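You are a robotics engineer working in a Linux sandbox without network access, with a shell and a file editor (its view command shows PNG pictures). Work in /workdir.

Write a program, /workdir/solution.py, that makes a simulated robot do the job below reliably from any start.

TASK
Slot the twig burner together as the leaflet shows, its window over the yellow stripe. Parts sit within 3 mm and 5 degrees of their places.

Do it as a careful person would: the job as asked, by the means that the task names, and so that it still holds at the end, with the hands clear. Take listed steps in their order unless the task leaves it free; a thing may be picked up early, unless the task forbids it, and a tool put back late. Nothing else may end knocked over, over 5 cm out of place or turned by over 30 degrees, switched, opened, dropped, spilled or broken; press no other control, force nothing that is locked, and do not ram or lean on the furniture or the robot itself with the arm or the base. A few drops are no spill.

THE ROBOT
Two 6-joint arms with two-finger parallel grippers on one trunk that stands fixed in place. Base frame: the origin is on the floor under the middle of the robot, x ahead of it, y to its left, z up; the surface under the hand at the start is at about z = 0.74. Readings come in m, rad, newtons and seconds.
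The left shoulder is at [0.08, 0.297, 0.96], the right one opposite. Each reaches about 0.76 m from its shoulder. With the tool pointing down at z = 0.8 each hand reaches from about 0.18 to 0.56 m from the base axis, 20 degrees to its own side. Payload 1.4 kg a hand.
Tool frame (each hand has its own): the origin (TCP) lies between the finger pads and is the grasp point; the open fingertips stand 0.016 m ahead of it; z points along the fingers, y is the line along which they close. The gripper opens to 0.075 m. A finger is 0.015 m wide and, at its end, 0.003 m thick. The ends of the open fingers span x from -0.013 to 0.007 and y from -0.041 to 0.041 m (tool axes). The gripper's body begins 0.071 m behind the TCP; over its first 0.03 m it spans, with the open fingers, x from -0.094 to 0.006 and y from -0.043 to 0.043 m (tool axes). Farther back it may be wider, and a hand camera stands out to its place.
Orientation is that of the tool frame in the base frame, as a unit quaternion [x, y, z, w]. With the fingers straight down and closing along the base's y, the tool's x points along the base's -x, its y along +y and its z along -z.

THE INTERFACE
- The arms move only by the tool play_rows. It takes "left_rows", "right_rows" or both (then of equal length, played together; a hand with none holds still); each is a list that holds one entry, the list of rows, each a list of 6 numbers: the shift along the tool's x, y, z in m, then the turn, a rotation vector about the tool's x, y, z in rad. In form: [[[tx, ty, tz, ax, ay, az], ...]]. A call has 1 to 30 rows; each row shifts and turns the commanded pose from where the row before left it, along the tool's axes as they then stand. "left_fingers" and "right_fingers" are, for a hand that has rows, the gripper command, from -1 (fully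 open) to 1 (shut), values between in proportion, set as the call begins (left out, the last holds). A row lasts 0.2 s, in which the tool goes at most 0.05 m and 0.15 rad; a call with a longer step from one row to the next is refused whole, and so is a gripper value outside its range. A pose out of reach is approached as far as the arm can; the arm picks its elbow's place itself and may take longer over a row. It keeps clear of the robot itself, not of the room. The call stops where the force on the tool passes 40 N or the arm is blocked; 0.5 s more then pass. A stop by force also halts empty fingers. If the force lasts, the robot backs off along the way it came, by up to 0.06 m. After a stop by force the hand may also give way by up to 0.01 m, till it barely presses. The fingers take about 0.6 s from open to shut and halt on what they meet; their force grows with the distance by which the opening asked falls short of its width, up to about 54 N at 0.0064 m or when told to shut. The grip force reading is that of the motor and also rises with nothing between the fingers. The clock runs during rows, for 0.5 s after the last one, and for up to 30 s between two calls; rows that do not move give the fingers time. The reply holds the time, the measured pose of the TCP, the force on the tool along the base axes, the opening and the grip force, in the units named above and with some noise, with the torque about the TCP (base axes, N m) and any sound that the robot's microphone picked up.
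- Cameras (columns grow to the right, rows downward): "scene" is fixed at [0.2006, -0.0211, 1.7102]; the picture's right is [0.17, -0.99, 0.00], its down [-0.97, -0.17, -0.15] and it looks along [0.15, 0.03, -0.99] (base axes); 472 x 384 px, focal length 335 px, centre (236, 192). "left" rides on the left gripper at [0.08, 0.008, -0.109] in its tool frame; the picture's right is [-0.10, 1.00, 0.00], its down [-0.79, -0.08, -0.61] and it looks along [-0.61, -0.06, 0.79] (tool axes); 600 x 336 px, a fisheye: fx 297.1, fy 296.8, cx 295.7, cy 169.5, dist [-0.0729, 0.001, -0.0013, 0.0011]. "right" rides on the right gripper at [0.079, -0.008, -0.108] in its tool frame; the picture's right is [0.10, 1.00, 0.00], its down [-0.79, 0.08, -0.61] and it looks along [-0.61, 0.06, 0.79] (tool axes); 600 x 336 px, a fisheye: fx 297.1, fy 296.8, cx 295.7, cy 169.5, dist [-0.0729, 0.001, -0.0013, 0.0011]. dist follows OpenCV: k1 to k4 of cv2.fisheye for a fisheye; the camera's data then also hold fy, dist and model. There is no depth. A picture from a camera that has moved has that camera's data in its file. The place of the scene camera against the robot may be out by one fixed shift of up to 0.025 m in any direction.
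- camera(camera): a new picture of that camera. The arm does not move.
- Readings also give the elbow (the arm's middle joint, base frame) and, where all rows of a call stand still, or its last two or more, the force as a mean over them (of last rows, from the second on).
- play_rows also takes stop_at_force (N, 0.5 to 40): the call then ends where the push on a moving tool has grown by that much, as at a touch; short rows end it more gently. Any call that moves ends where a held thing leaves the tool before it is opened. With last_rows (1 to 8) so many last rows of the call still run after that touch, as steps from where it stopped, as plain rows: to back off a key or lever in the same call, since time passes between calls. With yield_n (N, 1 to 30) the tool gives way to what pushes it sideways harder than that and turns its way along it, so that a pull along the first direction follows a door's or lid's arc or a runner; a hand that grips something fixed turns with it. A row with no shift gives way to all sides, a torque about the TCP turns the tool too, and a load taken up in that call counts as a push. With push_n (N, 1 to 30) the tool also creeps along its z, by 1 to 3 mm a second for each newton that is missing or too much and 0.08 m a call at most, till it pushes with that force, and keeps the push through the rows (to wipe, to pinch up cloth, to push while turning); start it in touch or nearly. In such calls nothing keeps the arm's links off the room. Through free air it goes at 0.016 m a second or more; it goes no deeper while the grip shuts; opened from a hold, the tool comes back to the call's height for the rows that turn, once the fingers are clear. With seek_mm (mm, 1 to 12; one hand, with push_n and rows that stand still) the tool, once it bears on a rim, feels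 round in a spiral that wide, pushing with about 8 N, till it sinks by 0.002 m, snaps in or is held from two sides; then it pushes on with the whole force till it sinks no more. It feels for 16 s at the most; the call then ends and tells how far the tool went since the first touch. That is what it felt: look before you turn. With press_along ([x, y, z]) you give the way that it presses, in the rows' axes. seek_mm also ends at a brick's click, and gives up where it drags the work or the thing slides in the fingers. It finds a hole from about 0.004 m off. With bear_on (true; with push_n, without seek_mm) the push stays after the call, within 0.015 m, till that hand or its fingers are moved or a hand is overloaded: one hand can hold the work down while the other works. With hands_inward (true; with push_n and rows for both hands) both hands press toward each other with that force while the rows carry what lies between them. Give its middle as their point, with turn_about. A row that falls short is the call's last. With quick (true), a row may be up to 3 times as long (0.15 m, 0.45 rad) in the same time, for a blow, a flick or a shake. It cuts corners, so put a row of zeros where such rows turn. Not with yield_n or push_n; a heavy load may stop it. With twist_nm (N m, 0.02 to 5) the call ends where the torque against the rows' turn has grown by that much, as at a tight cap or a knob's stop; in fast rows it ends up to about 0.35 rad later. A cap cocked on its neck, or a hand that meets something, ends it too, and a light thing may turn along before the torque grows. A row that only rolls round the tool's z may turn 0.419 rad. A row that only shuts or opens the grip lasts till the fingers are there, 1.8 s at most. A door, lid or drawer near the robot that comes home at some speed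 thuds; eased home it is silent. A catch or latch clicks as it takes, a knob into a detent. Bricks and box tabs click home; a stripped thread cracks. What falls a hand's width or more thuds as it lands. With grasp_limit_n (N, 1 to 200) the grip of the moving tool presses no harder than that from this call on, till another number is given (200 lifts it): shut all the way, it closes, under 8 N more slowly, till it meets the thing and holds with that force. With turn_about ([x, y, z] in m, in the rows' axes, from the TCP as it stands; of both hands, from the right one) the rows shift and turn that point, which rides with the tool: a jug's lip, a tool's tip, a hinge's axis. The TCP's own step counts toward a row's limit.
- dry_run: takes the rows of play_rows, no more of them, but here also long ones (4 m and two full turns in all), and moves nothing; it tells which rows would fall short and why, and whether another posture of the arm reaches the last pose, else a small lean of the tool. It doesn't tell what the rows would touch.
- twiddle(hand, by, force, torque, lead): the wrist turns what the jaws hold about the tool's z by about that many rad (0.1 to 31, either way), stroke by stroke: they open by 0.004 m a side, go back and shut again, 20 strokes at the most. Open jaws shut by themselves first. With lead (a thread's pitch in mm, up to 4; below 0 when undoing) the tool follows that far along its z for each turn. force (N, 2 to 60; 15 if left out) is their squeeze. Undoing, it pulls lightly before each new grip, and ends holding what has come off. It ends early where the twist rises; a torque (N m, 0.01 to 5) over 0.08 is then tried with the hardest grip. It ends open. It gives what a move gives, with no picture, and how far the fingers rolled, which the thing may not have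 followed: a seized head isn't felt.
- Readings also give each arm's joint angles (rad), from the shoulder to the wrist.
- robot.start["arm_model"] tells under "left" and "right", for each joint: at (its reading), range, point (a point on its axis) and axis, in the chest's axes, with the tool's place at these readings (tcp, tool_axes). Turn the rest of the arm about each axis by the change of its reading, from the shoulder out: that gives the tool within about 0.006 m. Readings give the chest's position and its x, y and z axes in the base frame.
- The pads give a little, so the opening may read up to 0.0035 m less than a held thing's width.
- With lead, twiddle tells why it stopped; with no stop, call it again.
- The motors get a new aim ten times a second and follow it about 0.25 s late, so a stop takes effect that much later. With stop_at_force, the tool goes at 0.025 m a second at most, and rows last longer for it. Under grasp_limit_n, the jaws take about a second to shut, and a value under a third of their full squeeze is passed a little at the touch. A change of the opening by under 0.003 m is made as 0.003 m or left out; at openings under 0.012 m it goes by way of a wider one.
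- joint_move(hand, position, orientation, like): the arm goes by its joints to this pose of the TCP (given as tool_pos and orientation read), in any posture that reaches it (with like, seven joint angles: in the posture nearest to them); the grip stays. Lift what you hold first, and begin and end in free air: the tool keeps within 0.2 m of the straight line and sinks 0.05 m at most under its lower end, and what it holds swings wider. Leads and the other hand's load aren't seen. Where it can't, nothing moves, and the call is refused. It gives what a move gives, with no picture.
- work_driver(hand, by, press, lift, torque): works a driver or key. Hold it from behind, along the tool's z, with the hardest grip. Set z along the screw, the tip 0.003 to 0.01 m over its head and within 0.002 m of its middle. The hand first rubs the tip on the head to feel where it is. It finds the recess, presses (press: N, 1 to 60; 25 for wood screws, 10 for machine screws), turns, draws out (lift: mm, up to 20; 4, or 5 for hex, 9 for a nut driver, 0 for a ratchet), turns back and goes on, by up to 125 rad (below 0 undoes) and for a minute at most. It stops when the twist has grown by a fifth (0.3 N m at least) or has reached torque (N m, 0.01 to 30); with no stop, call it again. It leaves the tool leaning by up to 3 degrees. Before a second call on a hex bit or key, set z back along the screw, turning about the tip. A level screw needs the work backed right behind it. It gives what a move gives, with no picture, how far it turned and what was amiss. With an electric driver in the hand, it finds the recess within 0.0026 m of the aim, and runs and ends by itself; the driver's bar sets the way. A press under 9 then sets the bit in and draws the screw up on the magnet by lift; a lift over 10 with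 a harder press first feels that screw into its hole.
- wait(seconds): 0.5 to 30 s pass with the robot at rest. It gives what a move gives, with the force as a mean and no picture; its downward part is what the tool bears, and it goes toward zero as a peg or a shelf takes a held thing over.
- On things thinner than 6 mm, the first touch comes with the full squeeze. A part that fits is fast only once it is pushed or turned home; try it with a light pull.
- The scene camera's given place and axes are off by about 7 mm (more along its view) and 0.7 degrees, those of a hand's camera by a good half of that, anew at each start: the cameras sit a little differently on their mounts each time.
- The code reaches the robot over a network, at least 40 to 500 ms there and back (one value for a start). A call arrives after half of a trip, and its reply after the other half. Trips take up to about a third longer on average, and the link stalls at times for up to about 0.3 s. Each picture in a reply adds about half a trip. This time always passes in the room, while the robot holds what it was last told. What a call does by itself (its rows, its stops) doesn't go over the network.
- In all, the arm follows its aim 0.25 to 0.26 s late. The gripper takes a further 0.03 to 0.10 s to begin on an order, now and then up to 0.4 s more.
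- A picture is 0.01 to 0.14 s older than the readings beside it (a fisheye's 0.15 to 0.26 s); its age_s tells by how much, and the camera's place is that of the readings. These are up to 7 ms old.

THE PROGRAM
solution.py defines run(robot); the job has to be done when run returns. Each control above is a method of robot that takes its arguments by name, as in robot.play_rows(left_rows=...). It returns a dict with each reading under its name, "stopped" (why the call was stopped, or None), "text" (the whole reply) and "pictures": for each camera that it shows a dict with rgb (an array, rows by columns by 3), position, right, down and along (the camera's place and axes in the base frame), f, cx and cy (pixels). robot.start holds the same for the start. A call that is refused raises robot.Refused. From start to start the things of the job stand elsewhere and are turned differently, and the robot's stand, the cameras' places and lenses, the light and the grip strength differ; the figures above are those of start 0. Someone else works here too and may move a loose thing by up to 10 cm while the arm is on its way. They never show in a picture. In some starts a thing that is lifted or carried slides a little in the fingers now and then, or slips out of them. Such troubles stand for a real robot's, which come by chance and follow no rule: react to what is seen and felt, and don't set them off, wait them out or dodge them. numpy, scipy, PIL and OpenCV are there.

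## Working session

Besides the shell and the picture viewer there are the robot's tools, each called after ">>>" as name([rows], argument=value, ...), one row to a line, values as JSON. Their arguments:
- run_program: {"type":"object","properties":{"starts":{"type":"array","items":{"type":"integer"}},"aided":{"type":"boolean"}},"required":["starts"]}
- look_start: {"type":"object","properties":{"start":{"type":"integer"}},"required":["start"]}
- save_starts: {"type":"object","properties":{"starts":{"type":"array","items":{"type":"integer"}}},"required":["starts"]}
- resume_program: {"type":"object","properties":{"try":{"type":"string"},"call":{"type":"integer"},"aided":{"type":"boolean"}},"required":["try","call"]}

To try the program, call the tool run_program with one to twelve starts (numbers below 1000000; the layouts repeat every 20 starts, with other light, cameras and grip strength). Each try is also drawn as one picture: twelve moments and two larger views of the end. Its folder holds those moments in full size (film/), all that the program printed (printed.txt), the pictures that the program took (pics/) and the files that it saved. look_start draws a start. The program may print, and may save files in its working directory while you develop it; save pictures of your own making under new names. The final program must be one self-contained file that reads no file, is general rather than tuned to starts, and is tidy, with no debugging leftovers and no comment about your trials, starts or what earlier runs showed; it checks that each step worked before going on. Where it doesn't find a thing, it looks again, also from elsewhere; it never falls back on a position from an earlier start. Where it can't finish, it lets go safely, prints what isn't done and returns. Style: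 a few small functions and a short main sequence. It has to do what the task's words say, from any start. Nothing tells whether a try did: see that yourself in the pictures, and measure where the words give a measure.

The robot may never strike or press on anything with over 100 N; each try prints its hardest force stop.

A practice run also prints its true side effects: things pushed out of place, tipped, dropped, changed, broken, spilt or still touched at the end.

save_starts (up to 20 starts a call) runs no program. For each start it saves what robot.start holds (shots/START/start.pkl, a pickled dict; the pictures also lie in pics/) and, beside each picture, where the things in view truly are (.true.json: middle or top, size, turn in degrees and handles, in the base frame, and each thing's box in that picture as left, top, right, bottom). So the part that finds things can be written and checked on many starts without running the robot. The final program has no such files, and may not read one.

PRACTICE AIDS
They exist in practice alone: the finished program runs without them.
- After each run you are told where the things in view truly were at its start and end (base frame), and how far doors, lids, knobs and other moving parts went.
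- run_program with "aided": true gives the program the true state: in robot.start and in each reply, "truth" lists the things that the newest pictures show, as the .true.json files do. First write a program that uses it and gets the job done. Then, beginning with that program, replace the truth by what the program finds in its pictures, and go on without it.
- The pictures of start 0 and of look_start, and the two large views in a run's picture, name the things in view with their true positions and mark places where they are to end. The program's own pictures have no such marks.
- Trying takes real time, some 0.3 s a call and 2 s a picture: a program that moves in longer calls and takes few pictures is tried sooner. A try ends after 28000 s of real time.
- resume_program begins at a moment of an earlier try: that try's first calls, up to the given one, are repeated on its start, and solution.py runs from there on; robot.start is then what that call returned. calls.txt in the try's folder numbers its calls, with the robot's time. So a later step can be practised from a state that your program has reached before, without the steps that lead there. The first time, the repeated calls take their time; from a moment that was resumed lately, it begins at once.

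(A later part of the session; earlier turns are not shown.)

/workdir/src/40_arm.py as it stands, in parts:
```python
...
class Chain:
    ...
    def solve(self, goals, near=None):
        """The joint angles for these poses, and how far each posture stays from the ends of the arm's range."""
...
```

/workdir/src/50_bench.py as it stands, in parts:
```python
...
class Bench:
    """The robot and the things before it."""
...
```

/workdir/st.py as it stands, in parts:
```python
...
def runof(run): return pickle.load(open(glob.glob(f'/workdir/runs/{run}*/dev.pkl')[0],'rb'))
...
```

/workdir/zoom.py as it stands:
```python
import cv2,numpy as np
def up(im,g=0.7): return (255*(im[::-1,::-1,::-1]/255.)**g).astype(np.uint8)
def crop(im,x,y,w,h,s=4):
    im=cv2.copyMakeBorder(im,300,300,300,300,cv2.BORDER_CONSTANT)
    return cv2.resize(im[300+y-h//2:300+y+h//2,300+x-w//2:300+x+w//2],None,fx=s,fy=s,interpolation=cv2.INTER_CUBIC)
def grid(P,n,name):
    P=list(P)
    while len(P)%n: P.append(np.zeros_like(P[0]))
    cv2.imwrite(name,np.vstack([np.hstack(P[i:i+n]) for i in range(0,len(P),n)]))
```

```bash
cd /workdir && cat src/65_fitting.py src/70_job.py; ls src; cat build.py
```

```text
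# ---------------------------------------------------------------- slotting in

class Fitting:
    """Moves a held part about its place. Offsets are in mm and degrees, and count from where its leading corner
    is level with the rim; x and y point to the two walls that this corner is to find."""

    def __init__(self, bench, part):
        self.bench, self.part, self.arm = bench, part, part.holder
        outward = part.seat[:3, 1] @ (part.seat[:3, 3] if part.comb else self.arm.chain.points[0] - bench.foot.pose[:3, 3])
        self.signs = np.array([np.sign(inverse(part.place)[0, 0]), np.sign(outward) or 1, 1])
        self.corner = pose(part.corner * self.signs)

    @property
    def rim(self):
        return raised(self.bench.foot.pose @ self.part.seat, self.part.entry) @ self.corner

    @property
    def offset(self):
        return (inverse(self.rim) @ self.part.pose @ self.corner)[:3, 3] * self.signs / MM

    def goal(self, x, y, z, roll=0, pitch=0):
        turn = np.array([-roll * self.signs[1], pitch * self.signs[0], 0]) * DEG
        return self.rim @ pose(self.signs * (x, y, z) * MM, turn) @ inverse(self.part.place @ self.corner)

    def hover(self, *offsets):
        """Comes down to these offsets in free air, and notes how far the aim then lies from the tool."""
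        goal = self.goal(*offsets)
        self.arm.glide(raised(goal, 7 * MM))
        self.arm.settle(raised(goal, 5 * MM), 1.5 * MM, 2)
        self.arm.glide(goal, pace=3 * MM)
        self.lag = self.arm.aim @ inverse(self.arm.tool)

    def aim(self, x, y, z, roll=0, pitch=0, bear_x=0, bear_y=0):
        """The aim for these offsets. To bear sideways, the wrist is told to swing the corner so much farther."""
        rim, wrist = self.rim, self.arm.chain.forward(self.arm.angles)[1][4]
        swing = np.cross(rim[:3, :3] @ (self.signs * (bear_x, bear_y, 0) * MM), Z) / (wrist[2] - rim[2, 3])
        return pose(wrist, swing) @ pose(-wrist) @ self.lag @ self.goal(x, y, z, roll, pitch)

    def push(self, *stops, pace=2.5 * MM):
        """Aims at these offsets in turn; the soft joints yield to what the part meets."""
        aims = [self.arm.aim]
        for stop in stops:
            aim = self.aim(*stop)
            step = step_of(inverse(aims[-1]) @ aim)
            aims += between(aims[-1], aim, int(max(np.linalg.norm(step[:3]) / pace, np.linalg.norm(step[3:]) / 0.02)) + 1)
        self.arm.play(aims[1:])
        say('    ', np.array(stops[-1]), self.offset)
        return self.offset

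    def corner_first(self, roll=5, pitch=4):
        """Sets one corner into the pocket, draws it to the two walls and then rights the part."""
        home = -self.part.entry / MM - 9
        self.arm.glide(self.goal(-3, 2, 11, roll, pitch), pace=8 * MM)
        self.hover(-3, -3, 3, roll, pitch)
        landed = self.push((-3, -3, -3.5, roll, pitch))[2]
        if landed > 3:
            return
        for bear in range(6, 31, 6):
            _, across, height = self.push((-3, -3, -3.5 - bear / 15, roll, pitch, 0, bear), pace=1.2 * MM)
            if across > 5:
                return
            if height < min(landed - 0.9, 0.3) or height < -2.5:
                break
        if self.push((-3, 0, -6, roll, pitch, 0, 8), (-3, 0, -9, roll, pitch, 0, 2))[2] > -1:
            return
        self.push((0, 0, -8, roll, pitch, 14, 2), (0, 0, -9, 0, pitch, 14, 2), (0, 0, -12, 0, -0.5, 10), (0, 0, home))

    def lower(self, x, z, y=0, pitch=0):
        """Steers down to this height, and tells whether it got there."""
        for level in np.linspace(self.offset[2], z, int(abs(self.offset[2] - z) / 14) + 2)[1:]:
            for _ in range(2):
                self.arm.glide(self.goal(x, y, level, 0, pitch), pace=4 * MM)
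                say('     lower', np.array([x, y, level, pitch]), self.offset)
                if self.offset[2] < level + 3.5:
                    break
            else:
                return False
        return True

    def steer(self, *offsets):
        self.arm.settle(self.goal(*offsets), 1 * MM)
        say('     steer', np.array(offsets), self.offset)

    def straight(self):
        """Sets the part down level, and where it stays on the rim tries again a little to either side."""
        self.hover(0, 0, 4)
        for y in (0, 0.8, -0.8, 1.6, -1.6):
            self.steer(0, y, 2.5)
            if self.lower(0, -5.5, y):
                return self.lower(0, -self.part.entry / MM - 3)

    def interlock(self, sides):
        """Slides an end plate down the slits of the side plates. These may lean, so it is tilted to catch the
        one that leans out more, and draws that one along until it is over the other."""
        back = inverse(self.bench.foot.pose @ self.part.seat)
        spots = [carry(back @ side.pose, (x * MM, 0, 62 * MM)) for side in sides for x in (-48, 48)]
        near, far = sorted((spot[0] / MM for spot in spots if abs(spot[1]) < 0.02), key=abs)
        self.signs[0] = np.sign(far)
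        self.corner = pose((48 * MM * self.signs[0], 0, 0))
        first, second = abs(far) - 48, max(48 - abs(near), -4.5)
        say('     leans', near, far)
        self.hover(first, 0, 5, 0, 6)
        self.steer(first, 0, 4, 0, 6)
        if not self.lower(first, -47, pitch=6):
            return
        for shift in (0, -2, 2):
            self.steer(first + shift, 0, -50, 0, 6)
            if self.lower(first + shift, -62, pitch=6):
                break
        else:
            return
        for shift in (0, 2, -2):
            self.steer(second + shift, 0, -61, 0, 6)
            if self.lower(second + shift, -65) and self.lower(0, -75):
                return self.lower(0, -113)


# ---------------------------------------------------------------- finding

def withdraw(bench):
    """Lifts the empty hands over whatever may stand about, and parks them."""
    for arm in bench.arms:
        if arm.tool[2, 3] < 0.93:
            arm.glide(raised(arm.tool, 0.93 - arm.tool[2, 3]))
    bench.wary = True
    for arm in bench.arms:
        park(bench, arm)


def locate(bench, things):
    """Searches the table for these things, with the fixed camera and then with those on the hands."""
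    withdraw(bench)
    picture = bench.snap(bench.overhead)
    if bench.leaflet.place is None:
        edge = bench.chart(picture, bench.overhead).leaflet() @ pose(turn=24 * DEG * Y)
        bench.leaflet.put(inverse(bench.overhead.pose) @ edge, doubt(3, 1), bench.overhead)
    missing = [thing for thing in things if not bench.search(picture, bench.overhead, thing)]
    for (x, y), arm in product(((0.32, 0.1), (0.24, 0.18), (0.42, 0.2)), bench.arms):
        if missing:
            go(bench, arm, pointing((x, y * np.sign(arm.chain.points[0, 1]), 0.97), 0, 0), 0.075)
            picture = bench.snap(arm)
            missing = [thing for thing in missing if not bench.search(picture, arm, thing)]
            park(bench, arm)
    if missing:
        raise Trouble(f'the {missing[0].name} is not to be found')


def survey(bench):
    """Finds everything, and learns from the foot plate how far each arm is from its readings."""
    things = [bench.foot] + bench.combs + [bench.parts[7], bench.parts[0]]
    for arm in bench.arms:
        bench.sight(bench.lenses[arm], arm, arm)
    locate(bench, things)
    for arm in bench.arms:
        for _ in range(4):
            watch(bench, arm, [bench.foot], bench.foot.pose[:3, 3])
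            picture = bench.snap(arm)
            if bench.search(picture, arm, bench.foot, moved=False) and bench.sight(picture, arm, bench.foot):
                break
        else:
            raise Trouble(f'the {arm.side} camera does not find the foot plate')
        with suppress(Trouble):
            go(bench, arm, pointing((0.33, 0.17 * np.sign(arm.chain.points[0, 1]), 0.98), 0, 0))
        bench.look(arm, arm, *things, *bench.parts)
        park(bench, arm)
    bench.wary = False


def in_place(bench, arm, part, shift):
    """Looks at a part that waits to be taken, allowing for a shift; tells whether it is still there."""
    thing = part.comb or part
    thing.loosen(doubt((shift, shift, 0), (0, 0, shift * 0.7)))
    bench.rack(thing)
    seen = bench.look(arm, thing, part)
    return bool(seen[part]) and seen[thing] is not False


# ---------------------------------------------------------------- taking and fitting

def choose_grip(bench, part):
    ways = grips(bench, part, bench.foot.pose @ part.seat)
    if not ways:
        raise Trouble(f'no hand reaches both the {part.name} and its place')
    say('  grip', ways[0][0].side, ways[0][3])
    return ways[0][:3]


def take(bench, part):
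    """One try at taking a part up; tells whether the hand now holds it."""
    arm = choose_grip(bench, part)[0]
    park(bench, bench.other(arm))
    watch(bench, arm, [part], carry(part.pose, part.height * Z))
    if not in_place(bench, arm, part, 3):
        return False
    arm, hold, seat = choose_grip(bench, part)
    park(bench, bench.other(arm))
    opening = min(part.span + (0.02 if part.comb else 0.024), 0.075)
    go(bench, arm, raised(part.pose @ hold, part.hold + 0.025), opening)
    if not in_place(bench, arm, part, 1.5):
        return False
    for height in (part.hold + 0.006, 0):
        arm.glide(raised(part.pose @ hold, height))
        arm.settle(raised(part.pose @ hold, height))
        if not in_place(bench, arm, part, 0.7):
            return False
    arm.settle(part.pose @ hold)
    arm.grip(0)
    note('gripped', arm, part)
    if abs(arm.opening - part.span + 0.0005) > 0.002:
        arm.grip(opening)
        return False
    part.hand_to(arm)
    arm.held, part.taken, part.seat = part, True, inverse(bench.foot.pose) @ seat
    part.loosen(doubt(1.5, 1.5), part.height * Z)
    clear = raised(arm.tool, 0.012 + (2 * part.comb.shape.half[2] if part.comb else 0.02))
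    arm.glide(clear, rest=2)
    arm.settle(clear, 4 * MM, 2)
    check_hold(bench, arm)
    note('lifted', arm, part)
    return True


def check_hold(bench, arm, *eyes):
    """Sees how the held part now sits in the fingers."""
    part = arm.held
    for slide in (0.7, 3, 8):
        part.loosen(doubt((slide, 0.1, slide), (0.1, slide, 0.1)), part.height * Z)
        if all([bench.look(eye, part)[part] is not False for eye in (arm,) + eyes]):
            return


def pick(bench, part):
    for _ in range(5):
        if take(bench, part):
            return
        locate(bench, [part.comb or part])
        bench.wary = False
    raise Trouble(f'the {part.name} could not be taken up')


def post_lookout(bench, fitting, sides):
    """Brings the free hand's camera to where it sees the part go in; returns that arm, if it found a place."""
    part, arm, depth = fitting.part, fitting.arm, fitting.part.entry / MM
    tools = [fitting.goal(0, 0, z) for z in (-depth, -depth / 2, 35)] + [fitting.goal(0, 0, 0, 6, 5)]
    swept = [arm.balls(arm.posture(tool), 0.03, load_of(arm)) for tool in tools]
    other = bench.other(arm)
    return [other] if watch(bench, other, [part, bench.foot] + sides, fitting.rim[:3, 3], swept) else []


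def fit(bench, part):
    arm, fitting = part.holder, Fitting(bench, part)
    go(bench, arm, fitting.goal(0, 20 * (part.corner.any() and part.comb is not None), 22))
    check_hold(bench, arm)
    sides = bench.parts[3:5] if part in bench.parts[5:7] else []
    lookout = post_lookout(bench, fitting, sides)
    checkpoint(bench, 'fit ' + part.name)
    for attempt in range(8):
        for side in sides:
            side.loosen(doubt(0.2, (0.5 if bench.parts[5].done else 2.5, 0, 0.3)))
        for eye in lookout + [arm]:
            bench.look(eye, part, *(sides or [body for body in bench.parts if body.done]))
        fitting.interlock(sides) if sides else fitting.corner_first() if part.corner.any() else fitting.straight()
        if fitting.offset[2] < 3 - part.entry / MM:
            check_hold(bench, arm, *lookout)
            note('tried', arm, part)
            if fitting.offset[2] < 2 - part.entry / MM:
                return release(bench, arm, lookout)
        arm.glide(raised(arm.tool, (22 - fitting.offset[2]) * MM), pace=8 * MM)
        check_hold(bench, arm)
        note('missed', arm, part)
    raise Trouble(f'the {part.name} does not go in')


def release(bench, arm, lookout):
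    """Takes the strain out of the arm, so that the hand does not spring away, and lets go of a seated part."""
    part, arm.held = arm.held, None
    arm.play([raised(arm.read, 2 * MM)])
    arm.grip(min(part.span + 0.012, 0.075))
    part.put(part.seat, doubt(0.5, (3 if part in bench.parts[3:5] else 0.5, 0.4, 0.4)), bench.foot)
    arm.glide(raised(arm.tool, 0.045))
    for eye in lookout + [arm]:
        bench.look(eye, part)
    note('left', arm, part)
    part.done = True
    if part is bench.parts[5]:
        for side in bench.parts[3:5]:
            side.put(side.seat, doubt(0.5, 0.4), bench.foot)
    park(bench, bench.other(arm))


def right_liners(bench, arm):
    """Looks whether a liner has tipped inward, and pushes it back with the shut fingers."""
    liners = bench.parts[1:3]
    for _ in range(4):
        watch(bench, arm, liners, carry(bench.foot.pose, 0.11 * Z))
        for liner in liners:
            liner.put(liner.seat, doubt(0.4, (4, 0.3, 0.4)), bench.foot)
        bench.look(arm, *liners)
        tops = [carry(inverse(bench.foot.pose) @ liner.pose, liner.height * Z)[1] for liner in liners]
        say('  liner tops', np.array(tops) / MM)
        top = min(tops, key=abs)
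        if abs(top) > 0.031:
            return
        start, end = (bench.foot.pose @ pointing((0, y, 0.123), 0, 15) for y in (top - 0.019 * np.sign(top), 0.024 * np.sign(top)))
        go(bench, arm, raised(start, 0.035), 0)
        arm.glide(start)
        arm.settle(start, 2 * MM)
        arm.glide(end, pace=1.5 * MM)
        arm.glide(end, pace=1.5 * MM)
        arm.glide(raised(arm.tool, 0.04))
    raise Trouble('a liner does not stand upright')


def assemble(bench, part):
    pick(bench, part)
    arm = part.holder
    fit(bench, part)
    if part in (bench.parts[4], bench.parts[6]):
        right_liners(bench, arm)


def run(robot):
    bench = Bench(robot)
    survey(bench)
    for part in bench.parts:
        checkpoint(bench, 'pick ' + part.name)
        assemble(bench, part)
    withdraw(bench)
00_head.py
10_shape.py
15_parts.py
20_picture.py
30_belief.py
35_part.py
40_arm.py
50_bench.py
55_search.py
60_plan.py
65_fitting.py
70_job.py
"""build.py [final] | [resume TRY MARK script]"""
import sys,glob,pickle,base64,zlib,numpy as np
src=''.join(open(f).read() for f in sorted(glob.glob('/workdir/src/[0-8]*.py')))
if sys.argv[1:2]!=['final']:
    extra='RESUME = None\n'
    if sys.argv[1:2]==['resume']:
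        d=pickle.load(open(glob.glob(f'/workdir/runs/{sys.argv[2]}*/dev.pkl')[0],'rb'))
        name,call,state=[m for m in d['marks'] if m[0]==sys.argv[3]][-1]
        for p in d['start']['pictures'].values(): p['rgb']=np.zeros_like(p['rgb'])
        extra='RESUME = %r\nMARK = %r\n'%(base64.b64encode(zlib.compress(pickle.dumps(dict(start=d['start'],state=state,call=call)))).decode(),name)+open(sys.argv[4]).read()
        print('call',call)
    elif sys.argv[1:2]==['with']: extra+=open(sys.argv[2]).read()
    src+='\n'+extra+open('/workdir/devtail.py').read()
open('/workdir/solution.py','w').write(src); compile(src,'s','exec')
```

```bash
cd /workdir && cat src/55_search.py devtail.py sm lg st.py show.py ed.py res.py; ls runs | tail -20
```

```text
# ---------------------------------------------------------------- searching the table

CELL = 2.5 * MM
MAP = np.stack(np.meshgrid(np.arange(0.12, 0.82, CELL), np.arange(-0.52, 0.52, CELL), [TABLE], indexing='ij'), -1)[:, :, 0]


class Chart:
    """A picture laid out as maps of level planes over the table, leaving out what known shapes cover."""

    def __init__(self, picture, camera, covers):
        self.picture, self.back, self.levels = picture, inverse(camera), {}
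        self.free = np.ones(picture.rgb.shape[:2], np.float32)
        for points in covers:
            points = carry(self.back, points)
            if np.any(points[:, 2] > 0.02):
                outline = cv2.convexHull(np.int32(picture.project(points[points[:, 2] > 0.02])))
                cv2.fillConvexPoly(self.free, outline, 0)

    def level(self, height):
        """The tones at this height, where they count, and the direction of their edges as a doubled angle."""
        if height not in self.levels:
            points = carry(self.back, MAP + height * Z)
            pixels = self.picture.project(points)
            tones = self.picture.read(self.picture.tones, pixels)
            shown = self.picture.read(self.free, pixels) * self.picture.shows(pixels) * (points[..., 2] > 0)
            bright = cv2.GaussianBlur(tones[..., :1], (0, 0), 1.5)[..., None] + 6
            down, along = np.gradient(cv2.GaussianBlur(tones, (0, 0), 0.5), axis=(0, 1))
            slope = (down + 1j * along) / bright
            grain = (slope ** 2).sum(2) / ((np.abs(slope) ** 2).sum(2) + 0.06 ** 2) * shown
            self.levels[height] = tones, shown, cv2.GaussianBlur(np.dstack([grain.real, grain.imag]), (0, 0), 0.7)
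        return self.levels[height]

    def warmth(self, patch, turn):
        """For each place, how much of a patch (x0, x1, y0, y1 in mm) round it is wooden or yellow."""
        tones, shown, _ = self.level(0.016)
        warm = np.clip(tones[..., 1] / (tones[..., 0] + 3) * 2.5 - 0.3, 0, 1) * shown
        spots = (np.linspace(*patch[:2], 40)[:, None] + 1j * np.linspace(*patch[2:], 40)).ravel() * MM
        return gathered(warm, spots * turn, 1 / len(spots))

    def find(self, body, riders):
        """How well a body with the parts that stand in it fits at best, and its pose on the table there."""
        points, reaches = upper_edges([(body.shape, np.eye(4))] + [(part.shape, part.slot) for part in riders])
        heights, half = np.round(points[:, 2] / 0.008) * 0.008, body.shape.half / MM
        best = (-1, None)
        for yaw in np.arange(-180, 180, 5) if body.stripe else np.arange(-90, 90, 5):
            turn = np.exp(1j * yaw * DEG)
            warm = np.minimum(self.warmth((-half[0], half[0], -half[1], half[1]), turn), 0.3)
            score = 0.3 * self.warmth(body.stripe, turn) - 0.25 if body.stripe else warm - 0.3 if body.wooden else -warm
            normals = -(reaches * turn) ** 2 / np.abs(reaches) / np.abs(reaches).sum()
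            for height in set(heights):
                here, grain = heights == height, self.level(height)[2]
                spots = points[here] @ (1, 1j, 0) * turn
                score += gathered(grain[..., 0], spots, normals[here].real) + gathered(grain[..., 1], spots, normals[here].imag)
            if score.max() > best[0]:
                best = score.max(), pose(MAP.reshape(-1, 3)[score.argmax()], yaw * DEG * Z)
        return best

    def leaflet(self):
        """The middle of the leaflet's lower edge, with y along that edge."""
        tones, shown, _ = self.level(0)
        far = (MAP[..., 0] > 0.45) & (shown > 0.5)
        pale = tones[..., 0] - 3 * np.abs(tones[..., 1] - 0.03 * tones[..., 0])
        white = np.uint8(far & (pale > 0.65 * np.percentile(pale[far], 92)))
        white = cv2.morphologyEx(cv2.morphologyEx(white, cv2.MORPH_OPEN, np.ones((2, 2))), cv2.MORPH_CLOSE, np.ones((5, 5)))
        labels, sizes = cv2.connectedComponentsWithStats(white)[1:3]
        spots = MAP[labels == 1 + sizes[1:, 4].argmax()][:, :2] @ (1, 1j)
        rims = []
        for yaw in np.arange(-30, 30.1, 1) * DEG:
            turned = spots * np.exp(-1j * yaw)
            front = np.percentile(turned.real, 0.5)
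            near = turned.imag[turned.real < front + 0.012]
            rims.append((len(near), yaw, (front + 1j * (near.min() + near.max()) / 2) * np.exp(1j * yaw)))
        _, yaw, middle = max(rims, key=lambda rim: rim[0])
        return pose((middle.real, middle.imag, TABLE), yaw * Z)


def upper_edges(group):
    """Points on the edges that a group of shapes shows from above, and the edges' directions as x + iy."""
    points, reaches = [], []
    for shape, place in group:
        seen = np.maximum(shape.normal[shape.face[shape.edge], 2], shape.normal[shape.beside[shape.edge], 2]) > 0.9
        for other, other_place in group:
            back = inverse(other_place)
            seen &= ~other.hides(carry(back, 2 * Z), carry(back @ place, shape.point))
        points += [carry(place, shape.point + share * shape.reach)[seen] for share in (-2 / 3, 0, 2 / 3)]
        reaches += [shape.reach[seen]] * 3
    return np.vstack(points), np.vstack(reaches) @ (1, 1j, 0)


def gathered(image, spots, weights):
    """For each cell of a map, the weighted sum of the map at these spots (x + iy) round it."""
    radius = int(np.abs(spots).max() / CELL) + 2
    cells, kernel = np.round(spots / CELL) + radius * (1 + 1j), np.zeros((2 * radius + 1,) * 2, np.float32)
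    np.add.at(kernel, (cells.real.astype(int), cells.imag.astype(int)), weights)
    return cv2.filter2D(np.float32(image), -1, kernel, borderType=cv2.BORDER_CONSTANT)


# ================================================================ development only
import pickle, time, traceback, base64, zlib
np.set_printoptions(precision=1, suppress=True, linewidth=220)
DEV = dict(calls=0, pics=0, looks=[], marks=[], bench=None, log=open('log.txt', 'w'), truth={})
def say(*a): print(*a, file=DEV['log'], flush=True)
def snapshot(b):
    def keep(o): return {k: (v.copy() if isinstance(v, np.ndarray) else v) for k, v in vars(o).items() if isinstance(v, (np.ndarray, float, int, bool, str)) or v is None}
    A = [dict(keep(a), chain=keep(a.chain), reply={k: v for k, v in a.reply.items() if k not in ('pictures', 'truth', 'arm_model')}, held=a.held and a.held.name) for a in b.arms]
    B = [dict(keep(o), holder=o.holder and o.holder.side) for o in [b.foot] + b.combs + b.parts + [b.leaflet, b.overhead]]
    return dict(arms=A, bodies=B, cover=b.belief.cover.copy(), extra=keep(b))
def restore(b, s):
    bodies = [b.foot] + b.combs + b.parts + [b.leaflet, b.overhead]
    for a, d in zip(b.arms, s['arms']):
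        d = dict(d); vars(a.chain).update(d.pop('chain')); held = d.pop('held')
        vars(a).update({k: (v.copy() if isinstance(v, np.ndarray) else v) for k, v in d.items()}); a.held = next((o for o in bodies if o.name == held), None); a.shape = hand_shape(a.opening / MM)
    for o, d in zip(bodies, s['bodies']):
        vars(o).update({k: v for k, v in d.items() if k in ('place', 'done') or k in KEEP}); o.holder = next((a for a in b.arms if a.side == d['holder']), None)
        if 'seat' in d and d['seat'][:2, 0] @ o.seat[:2, 0] < 0: o.seat = o.seat @ pose(turn=np.pi * Z)
    b.belief.cover = s['cover'].copy(); vars(b).update(s['extra'])
KEEP = ('taken',)
def checkpoint(b, name):
    DEV['marks'].append((name, DEV['calls'], snapshot(b))); say('== mark', name, 'call', DEV['calls'])
def note(tag, arm, part):
    b = DEV['bench']; e = step_of(inverse(b.foot.pose @ part.seat) @ part.pose)
    sd = np.sqrt(np.diag(b.belief.spread(adjoint(inverse(part.pose)) @ (part.slopes() - b.foot.slopes()))))
    g = step_of(pose(part.height * Z) @ inverse(pose(part.height * Z))) if not part.holder else None
    say('  >', tag, 'off', e[:3] / MM, e[3:] / DEG, 'sd', sd[:3] / MM, sd[3:] / DEG, 'F', np.array(arm.reply.get(arm.side + '_mean force', arm.reply[arm.side + '_contact_force'])), 'w', arm.opening, 'lag', (arm.read - arm.aim)[:3, 3] / MM,
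        'tcp in part', (inverse(part.pose) @ arm.tool)[:3, 3] / MM, 'call', DEV['calls'])
class Spy:
    def __init__(s, robot): s.robot = robot; s.start = robot.start; s.Refused = robot.Refused
    def __getattr__(s, name):
        def call(**kw):
            r = getattr(s.robot, name)(**kw); DEV['calls'] += 1
            for x in r.get('truth') or []: DEV['truth'].setdefault(x['name'], {})[DEV['calls']] = DEV['truth'].get(x['name'], {}).get(DEV['calls'], []) + [x]
            if name == 'camera': DEV['pics'] += 1
            odd = [l for l in r['text'].split('\n') if not l.startswith(('left_', 'right_', 'time_s', 'chest', 'truth')) and 'joints allow' not in l]
            if name != 'camera' and (r['stopped'] or any(odd)): say('  !', DEV['calls'], name, ' '.join(odd)[:200])
            return r
        return call
_snap, _sight = Bench.snap, Bench.sight
def snap(b, arm):
    p = _snap(b, arm); DEV['looks'].append(dict(call=DEV['calls'], side=arm.side, state=snapshot(b), data=p.data, seen=[]))
    say(''); print('look', len(DEV['looks']) - 1, arm.side[0], end=' ', file=DEV['log'])
    return p
def sight(b, picture, arm, body, *a, **k):
    b.last = None; before = inverse(arm.camera()[0]) @ (arm.tool if body is arm else body.pose)
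    r = _sight(b, picture, arm, body, *a, **k); e = b.last
    d = step_of(inverse(before) @ inverse(arm.camera()[0]) @ (arm.tool if body is arm else body.pose))
    name = getattr(body, 'name', 'fingers')
    if e is not None:
        print(f"| {name} {'ok' if r else 'NO'} n{len(e.index)} q{e.quality:.2f} d{np.linalg.norm(d[:3]) / MM:.1f}/{np.linalg.norm(d[3:]) / DEG:.1f}", end=' ', file=DEV['log'])
        if DEV['looks']: DEV['looks'][-1]['seen'].append((name, r, e.pixel + e.across * (e.slope @ e.step)[:, None], e.along, e.share.sum(1)))
    return r
Bench.snap, Bench.sight = snap, sight
_say = say
def say(*a): _say('\n' + a[0], *a[1:]) if a[0] and DEV.get('open') else _say(*a); DEV['open'] = not a[0]
_init = Bench.__init__
def init(b, robot):
    if RESUME:
        s = pickle.loads(zlib.decompress(base64.b64decode(RESUME))); robot.start = s['start']; DEV['calls'] = s['call']
    _init(b, robot); DEV['bench'] = b
    if RESUME: restore(b, s['state'])
Bench.__init__ = init
_run = run
def run(robot):
    spy = Spy(robot); t = time.process_time()
    try: (RESUME_RUN if RESUME else _run)(spy)
    except Exception: say('\n'.join(l for l in traceback.format_exc().split('\n') if 'File' in l or 'Error' in l or 'Trouble:' in l)); print(traceback.format_exc().split('\n')[-2])
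    start = {k: v for k, v in spy.start.items() if k != 'truth'}
    pickle.dump(dict(start=start, looks=DEV['looks'], marks=DEV['marks'], truth=DEV['truth']), open('dev.pkl', 'wb'))
    print('calls', DEV['calls'], 'pics', DEV['pics'], 'cpu', round(time.process_time() - t))
#!/usr/bin/env python3
"""sm RUN: one summary for each try"""
import sys,glob,re
for d in sorted(glob.glob(f'/workdir/runs/{sys.argv[1]}*'),key=lambda d:int(d.split('start')[1])):
    out=[];g=''
    for l in open(d+'/log.txt'):
        if l.startswith('== mark pick'): out.append('\n  ' if len(sys.argv)>2 else ' |'); out.append(''.join(w[0] for w in l.split()[3:-2]).upper()+'@'+l.split()[-1]+' ')
        elif l.startswith('  grip '): g=re.findall(r'[-\d.]+',l); g=f'{l.split()[1][0]}{g[1]}'+(f'/{g[2]}' if g[2]!='0' else '')
        elif '> gripped' in l: out.append(g)
        elif '> missed' in l: out.append('x')
        elif l.startswith('  search') and len(out): out.append(' S:'+l.split()[1][0]+re.findall(r'-?\d\.\d+',l)[0]+' ')
        elif l.startswith('  !'):
            m=re.search(r'\(row \d+: ([^;)]*)|hand\): ([^;]*)',l); t=(m.group(1) or m.group(2))[:26] if m else l[8:70].strip()
            if t not in ''.join(out[-3:]): out.append(' !'+l.split()[1]+' '+t+' ')
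        elif 'liner tops' in l: out.append(' tops'+re.sub(r'\s+',' ',l[12:]).strip())
        elif l.startswith('  *'): out.append(' '+l.strip()+' ')
        elif 'Trouble:' in l or 'Error' in l: out.append(' ## '+l.strip()[-100:])
    print(d.split('/')[-1],''.join(out))
#!/bin/bash
grep -v '^look' runs/$1*/log.txt | grep . | sed 's/  */ /g; s/\[ /\[/g; s/ sd \[[^]]*\] \[[^]]*\]//' | cut -c1-${2:-200}
from dev import *
_t=open('/workdir/devtail.py').read(); exec(_t[_t.index('def restore'):_t.index('def checkpoint')])
def runof(run): return pickle.load(open(glob.glob(f'/workdir/runs/{run}*/dev.pkl')[0],'rb'))
def bench_at(run,look=-1,mark=None):
    d=runof(run)
    class R: start=d['start']
    b=Bench(R); restore(b,[m for m in d['marks'] if m[0]==mark][-1][2] if mark else d['looks'][look]['state']); return b
"""show.py TRY looks... : overlays"""
import sys,glob,pickle,cv2,numpy as np
from zoom import grid
d=pickle.load(open(glob.glob(f'/workdir/runs/{sys.argv[1]}*/dev.pkl')[0],'rb')); out=[]
opt=dict(a.split('=') for a in sys.argv[2:] if '=' in a); s=float(opt.get('s',1.5)); raw='raw' in opt
for i in [int(a) for a in sys.argv[2:] if '=' not in a]:
    L=d['looks'][i]; im=(255*(L['data']['rgb'][:,:,::-1]/255.)**float(opt.get('g',.7))).astype(np.uint8); im=cv2.resize(im,None,fx=s,fy=s,interpolation=cv2.INTER_CUBIC); c=None
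    for name,r,px,al,sh in L['seen']:
        if opt.get('at','?') in name: c=px.mean(0)
        for p,a,w in zip(px,al,sh):
            if not raw: cv2.line(im,tuple(int(v) for v in ((p-.4*a+.5)*s-.5)*16),tuple(int(v) for v in ((p+.4*a+.5)*s-.5)*16),((0,255,0) if r else (0,255,255)) if w>.4 else (0,0,255),1,cv2.LINE_AA,4)
    if 'at' in opt:
        c=(300,168) if c is None else c; w,h=int(opt.get('w',800)),int(opt.get('h',640)); im=cv2.copyMakeBorder(im,h,h,w,w,0); x,y=int(c[0]*s+w/2),int(c[1]*s+h/2); im=im[y:y+h,x:x+w]
    im=np.ascontiguousarray(im[::-1,::-1]) if 'dist' in L['data'] else im; cv2.putText(im,str(i),(5,22),0,.7,(255,0,255),2); out.append(im)
grid(out,int(opt.get('n',2)),'/workdir/view/a.png')
def sub(p,*pairs):
    s=open(p).read()
    for a,b in zip(pairs[::2],pairs[1::2]):
        assert a in s,(p,a); s=s.replace(a,b)
    open(p,'w').write(s)
def RESUME_RUN(robot):
    b = Bench(robot); what, name = MARK.split(' ', 1)
    parts = b.parts[[p.name for p in b.parts].index(name):]
    if what == 'fit': p = parts.pop(0); fit(b, p)
    for part in parts:
        checkpoint(b, 'pick ' + part.name)
        assemble(b, part)
    withdraw(b)
020_start4
021_start4
022_start4
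023_start4
024_start4
025_start21
025_start23
025_start24
026_start40
026_start42
026_start43
026_start45
026_start46
026_start47
026_start48
026_start49
026_start50
026_start51
026_start52
026_start53
```

```bash
cd /workdir && ./sm 026; cat t7.py | head -40; ls shots | head -30; ls runs/026_start42 runs/026_start42/film
```

```text
026_start40  |FG@13  !18 the arm would meet the rob l15 S:s0.56 l15 S:s0.56  !69 the arm would meet the rob l20 S:s0.56 l20 S:s0.56  !123 the arm would meet the rob l20 S:s0.54  ## <run_path>.Trouble: the fire grate could not be taken up
026_start42  |FG@13 l0 |LL@53 r20 |RL@98 r15 |RSP@146 l15x |LSP@200 l15 tops[ 35.8 -36.2] |PP@243 l40xx |WP@369 l20x tops[ 35.8 -21.2] tops[ 35.3 -37. ] |FT@440 r15x |LPB@518 l15 |UPB@553 l20/20
026_start43  |FG@13 r15xx
026_start45  |FG@13 l15x |LL@61 l35 |RL@111 r15xxxxxxxx ## <run_path>.Trouble: the right liner does not go in
026_start46  |FG@13 r15 |LL@51 r25 |RL@99 r25 |RSP@141 l15 |LSP@182 l15x tops[ 35.8 -36.5] |PP@247  !251 joint 6 at its end (1 is a  ## <run_path>.Trouble: the left arm was stopped on its way
026_start47  |FG@13 l20 |LL@51 r30 |RL@93 r15 |RSP@139 l25 |LSP@184 l20 tops[ 35.9 -35.9] |PP@230 l55 |WP@292 l25 tops[ 36. -36.1] |FT@341 r30 |LPB@380 l20 |UPB@421 l40/-30
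026_start48  |FG@13 l15 |LL@56  S:s0.58  S:s0.58  S:s0.58  S:s0.59  S:s0.59  ## <run_path>.Trouble: the left liner could not be taken up
026_start49  |FG@13 r15 |LL@48 r20 |RL@95 r15 |RSP@138 l15 |LSP@179 l15x tops[ 35.8 -35.8] |PP@235 l35 !250 the held thing left the to  |WP@297  S:s0.71  S:s0.71  S:s0.71 l20xxxxxxxx ## <run_path>.Trouble: the window plate does not go in
026_start50  |FG@12  ## <run_path>.Trouble: no hand reaches both the fire grate and its place
026_start51  |FG@13 r20 |LL@51 r35 |RL@96 r20 |RSP@143 l15x |LSP@201 l15 tops[ 36.1 -35.9] |PP@246 l35x |WP@335 l15 tops[ 35.6 -36.4] |FT@386 l15 |LPB@434 l10 |UPB@472 l15/20
026_start52  |FG@13 r15 |LL@53 r30xxxxxxxx ## <run_path>.Trouble: the left liner does not go in
026_start53  |FG@12 l15 |LL@53 r55 |RL@94 r35 |RSP@144 l15x |LSP@199 l15 tops[ 35.5 -35.9] |PP@247 l45 !269 joint 4 at its end (1 is a xx |WP@345 l25x tops[ 35.9 -35.9] |FT@420 l45 !443 the arm is stretched  S:s0.56 l40 !460 the arm can't take that po  S:s0.52 l40 S:s0.53 l40 !507 the arm is stretched  S:s0.2  S:l0.17  S:r0.19  S:l0.18  S:r0.28  S:l0.2  S:r0.2  ## <run_path>.Trouble: the flue top is not to be found
from lib0 import *
import json,glob
np.set_printoptions(linewidth=200,precision=3,suppress=True)
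st=pickle.load(open('shots/0/start.pkl','rb'))
K={s:Kin(st,s) for s in ('left','right')}

def things(i):
    T={}
    for c in ('scene','left','right'):
        d=json.load(open(f'shots/{i}/pics/000_{c}.true.json')); d=d['things'] if isinstance(d,dict) else d
        for x in d:
            L=T.setdefault(x['name'],[])
            if not any(np.allclose(x['centre'],y['centre']) for y in L): L.append(x)
    return T
def ok(side,pts,yaw,pitch):
    return min(K[side].ik(np.array(p),ori(yaw,pitch))[1] for p in pts)>0.08
def rng_(side,A,ya,B,yb):
    g=[p for p in range(0,61,5) if ok(side,A,ya,p) and ok(side,B,yb,p)]
    return f'{g[0]}-{g[-1]}' if g else '--'
def wrap(a): return (a+90)%180-90
if __name__=='__main__':
  for i in range(20):
    T=things(i); 
    if 'burner foot plate' not in T: print(i,'no foot'); continue
    f=np.array(T['burner foot plate'][0]['centre'][:2]); out=[]
    col=lambda c,zs:[(c[0],c[1],z) for z in zs]
    def item(name,side,off,dy,zp,zq,dyaw=0):
        r=[]
        for x in T.get(name,[]):
            r.append(rng_(side,col(x['centre'],zp),wrap(x['yaw']+dyaw),col(f+off,zq),dy))
        return '/'.join(r)
    print(i,f,'lin',item('firebrick liner','right',(0,.036),0,(.84,.9),(.84,.88),90),'side',item('side plate','left',(0,-.048),0,(.865,.99),(.865,.99)),
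      'plain',item('plain plate','left',(.048,0),-90,(.84,.97),(.84,.97)),'win',item('window plate','left',(-.048,0),-90,(.84,.97),(.84,.97)),
      'low',item('lower pot bar','left',(0,0),0,(.775,.93),(.89,.93)),'up',item('upper pot bar','left',(0,0),-90,(.775,.94),(.89,.94)),
      'flue',item('flue top','right',(0,0),0,(.76,.9),(.87,.9),90),item('flue top','right',(0,0),90,(.76,.9),(.87,.9),0),'gr',*[item('fire grate',s,(0,0),0,(.76,.82),(.76,.82),90) for s in K],[ (x['centre'][:2],wrap(x['yaw']+90)) for x in T.get('fire grate',[])])
0
1
10
11
12
13
14
15
16
17
18
19
2
3
4
5
6
7
8
9
runs/026_start42:
calls.txt
dev.pkl
film
film.png
log.txt
pics
printed.txt
solution.py

runs/026_start42/film:
00_0s.png
01_39s.png
02_76s.png
03_117s.png
04_165s.png
05_233s.png
06_367s.png
07_508s.png
08_660s.png
09_770s.png
10_900s.png
11_1005s.png
```

View /workdir/runs/026_start42/film.png

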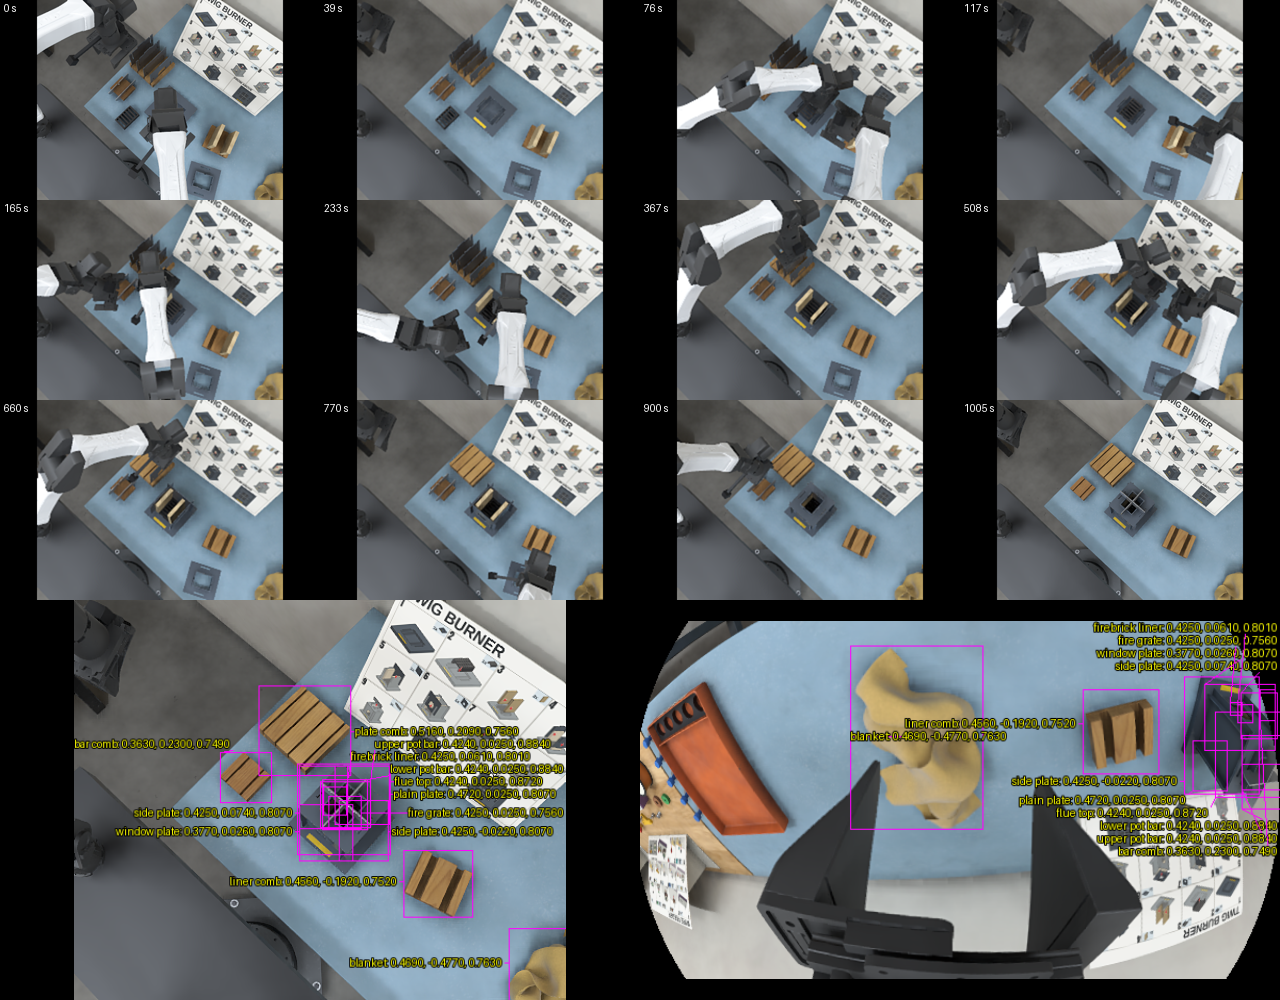

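```bash
cd /workdir && ./lg 026_start40 230 | head -30; ./lg 026_start43 230 | head -70
```

```text
| fingers ok n110 q0.80 d4.2/0.2 | fingers ok n110 q0.71 d4.8/0.2 
 search scene foot plate 0.68 [382.5 85. 0. ]
 search scene liner comb 0.67 [520. -127.5 0. ]
 search scene plate comb 0.44 [450. 270. 0.]
 search scene bar comb 0.58 [240. 215. 10.]
 search scene flue top 0.51 [355. -182.5 -85. ]
 search scene fire grate 0.56 [240. -40. 85.]
 search left foot plate 0.71 [375. 62.5 0. ]
| foot plate ok n278 q0.82 d2.2/0.7 
 search right foot plate 0.69 [375. 80. 0.]
| foot plate ok n278 q0.84 d2.8/1.7 
== mark pick fire grate call 13
 grip left (180, 15, 0, 1.02, 0.004)
 grip left (180, 15, 0, 1.02, 0.005)
 ! 18 play_rows left hand out of reach, approached as far as the arm can: row 2 (row 2: the arm would meet the robot's body; short by 0.006 m and 0.0 rad)
 ! 19 play_rows left hand out of reach, approached as far as the arm can: row 1 (row 1: the arm would meet the robot's body; short by 0.012 m and 0.017 rad)
 ! 20 play_rows left hand out of reach, approached as far as the arm can: row 1 (row 1: the arm would meet the robot's body; short by 0.011 m and 0.0 rad)
 ! 21 play_rows left hand out of reach, approached as far as the arm can: row 1 (row 1: the arm would meet the robot's body; short by 0.011 m and 0.0 rad)
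 ! 22 play_rows left hand out of reach, approached as far as the arm can: row 1 (row 1: the arm would meet the robot's body; short by 0.011 m and 0.0 rad)
 ! 24 play_rows left hand out of reach, approached as far as the arm can: row 1 (row 1: the arm would meet the robot's body; short by 0.013 m and 0.0 rad)
 ! 25 play_rows left hand out of reach, approached as far as the arm can: row 1 (row 1: the arm would meet the robot's body; short by 0.014 m and 0.0 rad)
 ! 26 play_rows left hand out of reach, approached as far as the arm can: row 1 (row 1: the arm would meet the robot's body; short by 0.015 m and 0.0 rad)
 ! 27 play_rows left hand out of reach, approached as far as the arm can: row 1 (row 1: the arm would meet the robot's body; short by 0.014 m and 0.0 rad)
 ! 28 play_rows left hand out of reach, approached as far as the arm can: row 1 (row 1: the arm would meet the robot's body; short by 0.015 m and 0.0 rad)
 ! 30 play_rows left hand out of reach, approached as far as the arm can: row 1 (row 1: the arm would meet the robot's body; short by 0.014 m and 0.0 rad)
 ! 31 play_rows left hand out of reach, approached as far as the arm can: row 1 (row 1: the arm would meet the robot's body; short by 0.015 m and 0.0 rad)
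 ! 32 play_rows left hand out of reach, approached as far as the arm can: row 1 (row 1: the arm would meet the robot's body; short by 0.014 m and 0.0 rad)
 ! 33 play_rows left hand out of reach, approached as far as the arm can: row 1 (row 1: the arm would meet the robot's body; short by 0.015 m and 0.0 rad)
 > gripped off [-141.6 -124.3 -4.1] [-0. 0. 85.7] F [-0. 0.2 0.1] w 0.0 lag [-0.2 0.8 -1.4] tcp in part [0.9 -0.2 54.2] call 34
 search scene fire grate 0.56 [230. -45. 85.]
| fingers ok n108 q0.80 d6.0/0.3 | fingers ok n108 q0.78 d5.3/0.2 
 search scene foot plate 0.71 [477.5 -22.5 0. ]
 search scene liner comb 0.51 [602.5 -192.5 -5. ]
 search scene plate comb 0.57 [522.5 145. 0. ]
 search scene bar comb 0.6 [337.5 82.5 -15. ]
 search scene flue top 0.56 [470. -240. -5.]
 search scene fire grate 0.62 [340. -242.5 55. ]
 search left foot plate 0.65 [487.5 -40. -5. ]
| foot plate ok n299 q0.79 d5.2/2.2 
 search right foot plate 0.55 [485. -17.5 -10. ]
| foot plate ok n278 q0.82 d6.7/4.4 
== mark pick fire grate call 13
 grip right (0, 15, 0, 0.62, 0.051)
 grip right (0, 15, 0, 0.61, 0.052)
 > gripped off [-138.4 -216.1 -4.2] [-0. -0. 57.4] F [-0.5 -0.3 1.2] w 0.0516 lag [0.7 -1. 0.9] tcp in part [-1.2 -0.1 25.5] call 27
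 > lifted off [-137.6 -216.2 28.3] [0.1 0.1 57.5] F [0.1 -0.4 -3.4] w 0.0516 lag [-5.7 -0.9 -4.8] tcp in part [-0.9 -0.2 25.7] call 30
== mark fit fire grate call 33
 [-3. -3. -3.5 5. 4. ] [-2.3 -3.3 -2.7]
 [-3. -3. -3.9 5. 4. 0. 6. ] [-1.7 0.4 -3.9]
 [-3 0 -9 5 4 0 2] [-1.9 -0.4 -6.6]
 [0. 0. -17.] [1.4 -1.5 -3.2]
 > missed off [-13.3 -3.4 21.8] [3.3 0.9 -0.2] F [1.2 1.1 -3.1] w 0.0516 lag [-18.6 -11.2 -1. ] tcp in part [-1. -0.1 25.8] call 46
 [-3. -3. -3.5 5. 4. ] [-4.9 -4.2 -2.1]
 [-3. -3. -3.9 5. 4. 0. 6. ] [-4.4 -1.1 -3.5]
 [-3 0 -9 5 4 0 2] [-3.6 -1.3 -5.1]
 [0. 0. -17.] [0.8 -3.7 -4.3]
 > missed off [-13.7 -4.5 23.2] [3.3 -0.1 -0.1] F [0.8 -0.4 -3.5] w 0.0516 lag [-33.6 -18.2 12.3] tcp in part [-1. -0.1 25.8] call 59
 [-3. -3. -3.5 5. 4. ] [-3.4 -1.9 -2.4]
 [-3. -3. -3.9 5. 4. 0. 6. ] [-3.7 0.4 -3.5]
 [-3 0 -9 5 4 0 2] [-3.2 0.5 -7.1]
 [0. 0. -17.] [0.1 -1.8 -9.3]
 > tried off [0.6 0.8 1.3] [4. -0.1 0. ] F [-0.4 -0.1 2. ] w 0.0516 lag [-34.4 -12.9 28.7] tcp in part [-0.9 -0.1 25.7] call 72
 File "solution.py", line 1409, in run
 File "solution.py", line 1337, in run
 File "solution.py", line 1327, in assemble
 File "solution.py", line 1277, in fit
 File "solution.py", line 1287, in release
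 File "solution.py", line 604, in play
 File "solution.py", line 1375, in call
```

```bash
cd /workdir && head -c 1500 runs/026_start43/calls.txt; echo; cat dev.py | head -20; cat > t20.py <<'E'
from st import *
import sys
for run in sys.argv[1:]:
    d=runof(run)
    class R: start=d['start']
    b=Bench(R); rows=[]
    for L in d['looks']:
        for a,s in zip(b.arms,L['state']['arms']):
            if L['side']!=a.side: continue
            q=s['angles']; qa=a.chain.solve(s['aim'],q)[0]
            rows.append(np.r_[a.side=='right',qa-q,s['lash'],np.diag(s['bend'][:,6:12]),s['held'] is not None])
    rows=np.array(rows); print(run,len(rows))
    for side in (0,1):
        r=rows[(rows[:,0]==side)&(rows[:,-1]==0)]
        print(' side',side,len(r))
        for j in range(6):
            up=r[r[:,7+j]<-0.9,1+j]*1e3; dn=r[r[:,7+j]>0.9,1+j]*1e3
            print('   j',j,'up',np.round(np.percentile(up,[10,50,90])) if len(up) else '', 'down',np.round(np.percentile(dn,[10,50,90])) if len(dn) else '')
E
python3 t20.py 026_start42 026_start47 026_start51
```

```text
1 1.8 s play_rows
2 4.5 s play_rows
3 4.8 s camera
4 17.0 s play_rows
5 17.3 s camera
6 21.2 s play_rows
7 21.5 s camera
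8 24.6 s play_rows
9 28.6 s play_rows
10 28.9 s camera
11 32.8 s play_rows
12 33.1 s camera
13 36.1 s play_rows
14 39.3 s play_rows
15 39.6 s camera
16 44.4 s play_rows
17 44.7 s camera
18 46.4 s play_rows
19 47.6 s play_rows
20 48.9 s play_rows
21 50.1 s play_rows
22 51.3 s play_rows
23 51.6 s camera
24 53.2 s play_rows
25 54.5 s play_rows
26 54.8 s camera
27 56.8 s play_rows
28 58.6 s play_rows
29 59.9 s play_rows
30 60.2 s camera
31 64.8 s play_rows
32 65.1 s camera
33 69.5 s play_rows
34 69.8 s camera
35 70.3 s camera
36 72.0 s play_rows
37 73.3 s play_rows
38 74.5 s play_rows
39 75.7 s play_rows
40 77.4 s play_rows
41 79.0 s play_rows
42 81.0 s play_rows
43 83.3 s play_rows
44 88.3 s play_rows
45 90.1 s play_rows
46 90.4 s camera
47 91.0 s camera
48 91.5 s camera
49 93.1 s play_rows
50 94.3 s play_rows
51 95.5 s play_rows
52 96.8 s play_rows
53 98.2 s play_rows
54 99.8 s play_rows
55 101.9 s play_rows
56 104.1 s play_rows
57 109.3 s play_rows
58 111.1 s play_rows
59 111.5 s camera
60 112.0 s camera
61 112.5 s camera
62 114.1 s play_rows
63 115.3 s play_rows
64 116.6 s play_rows
65 117.8 s play_rows
66 119.4 s play_rows
67 121.1 s play_rows
68 123.1 s play_rows
69 125.3 s play_rows
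70 130.5 s play_rows
71 130.8 s camera
72 131.4 s camera

import pickle,sys,glob,os,time,json
def load(*names):
    for n in names: exec(compile(open(f'/workdir/src/{n}.py').read(),n,'exec'),globals())
load(*[os.path.basename(f)[:-3] for f in sorted(glob.glob('/workdir/src/[0-8]*.py'))])
from zoom import *
np.set_printoptions(linewidth=200,precision=2,suppress=True)
def pic_of(r): return Picture(list(r['pictures'].values())[0])
def draw(pic,items,s=3,box=None,g=0.7,flip=True):
    """items: list of (Edges,color)"""
    im=(255*(pic.rgb[:,:,::-1]/255.)**g).astype(np.uint8)
    im=cv2.resize(im,None,fx=s,fy=s,interpolation=cv2.INTER_CUBIC)
    for e,col in items:
        for k,(p,a) in enumerate(zip(e.pixel,e.along)):
            c=col if not hasattr(e,'share') or e.share[k].sum()>0.4 else (0,0,255)
            A=((p-0.4*a+0.5)*s-0.5)*16;B=((p+0.4*a+0.5)*s-0.5)*16
            cv2.line(im,tuple(int(v) for v in A),tuple(int(v) for v in B),c,1,cv2.LINE_AA,4)
    if box is not None:
        x,y,w,h=box; im=cv2.copyMakeBorder(im,300*s,300*s,300*s,300*s,0); x=int(x-w/2+300)*s;y=int(y-h/2+300)*s
        im=im[y:y+h*s,x:x+w*s]
    return np.ascontiguousarray(im[::-1,::-1]) if flip and 'dist' in pic.data else im
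026_start42 142
 side 0 50
   j 0 up [-2.  3.  6.] down [-3. -0.  2.]
   j 1 up [-8.  3. 10.] down [-10.  -8.  -8.]
   j 2 up [ 0.  3. 20.] down [-1. 10. 28.]
   j 3 up [-17.  -3.   3.] down [-19.  -3.   2.]
   j 4 up [-1.  2.  5.] down [-5. -4. -3.]
   j 5 up [-1.  3.  7.] down [-6. -2.  3.]
 side 1 42
   j 0 up [-5. -2.  1.] down [-10.  -3.  -1.]
   j 1 up [6. 6. 7.] down [-7.  3.  8.]
   j 2 up [-13.  -8.   2.] down [-11. -11. -10.]
   j 3 up [-3. -1.  2.] down [-6.  4.  8.]
   j 4 up [-4. -2.  3.] down [-10.  -4.  -1.]
   j 5 up [-8. -1.  3.] down [-10.  -7.  -2.]
026_start47 126
 side 0 48
   j 0 up [-4. -1.  4.] down [-9. -7. -2.]
   j 1 up [ 0.  7. 12.] down [-10.   2.   5.]
   j 2 up [2. 2. 7.] down [-6. -1.  7.]
   j 3 up [-9. -0.  3.] down [-9. -9. -9.]
   j 4 up [2. 4. 5.] down [-5. -2.  0.]
   j 5 up [-7. -0.  2.] down [-9. -7. -5.]
 side 1 38
   j 0 up [-6. -2.  0.] down [-4. -0.  4.]
   j 1 up [-7.  3.  7.] down [-15.  -9.   8.]
   j 2 up [-2.  6. 14.] down [-13.  -2.   5.]
   j 3 up [-4.  4. 13.] down [-1. -1. -1.]
   j 4 up [-0.  0.  5.] down [-12.  -7.  -2.]
   j 5 up [0. 0. 0.] down [-13.  -4.   4.]
026_start51 132
 side 0 49
   j 0 up [-1.  0. 10.] down [-3.  0.  6.]
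   j 1 up [ 1.  9. 14.] down [-4.  0.  7.]
   j 2 up [-20.  -0.   4.] down [-21. -13.  -1.]
   j 3 up [ 4. 10. 17.] down [-6. -1.  4.]
   j 4 up [-1.  3.  5.] down [-2. -1.  2.]
   j 5 up [ 0.  8. 18.] down [-5.  1.  9.]
 side 1 39
   j 0 up [2. 4. 6.] down [-0.  2.  2.]
   j 1 up [-2.  3.  8.] down 
   j 2 up [-7.  4.  5.] down [-9.  2.  5.]
   j 3 up [-4.  2.  8.] down [2. 7. 8.]
   j 4 up [-1.  1.  4.] down [-0.  0.  4.]
   j 5 up [2. 5. 8.] down [-5.  5.  5.]
```

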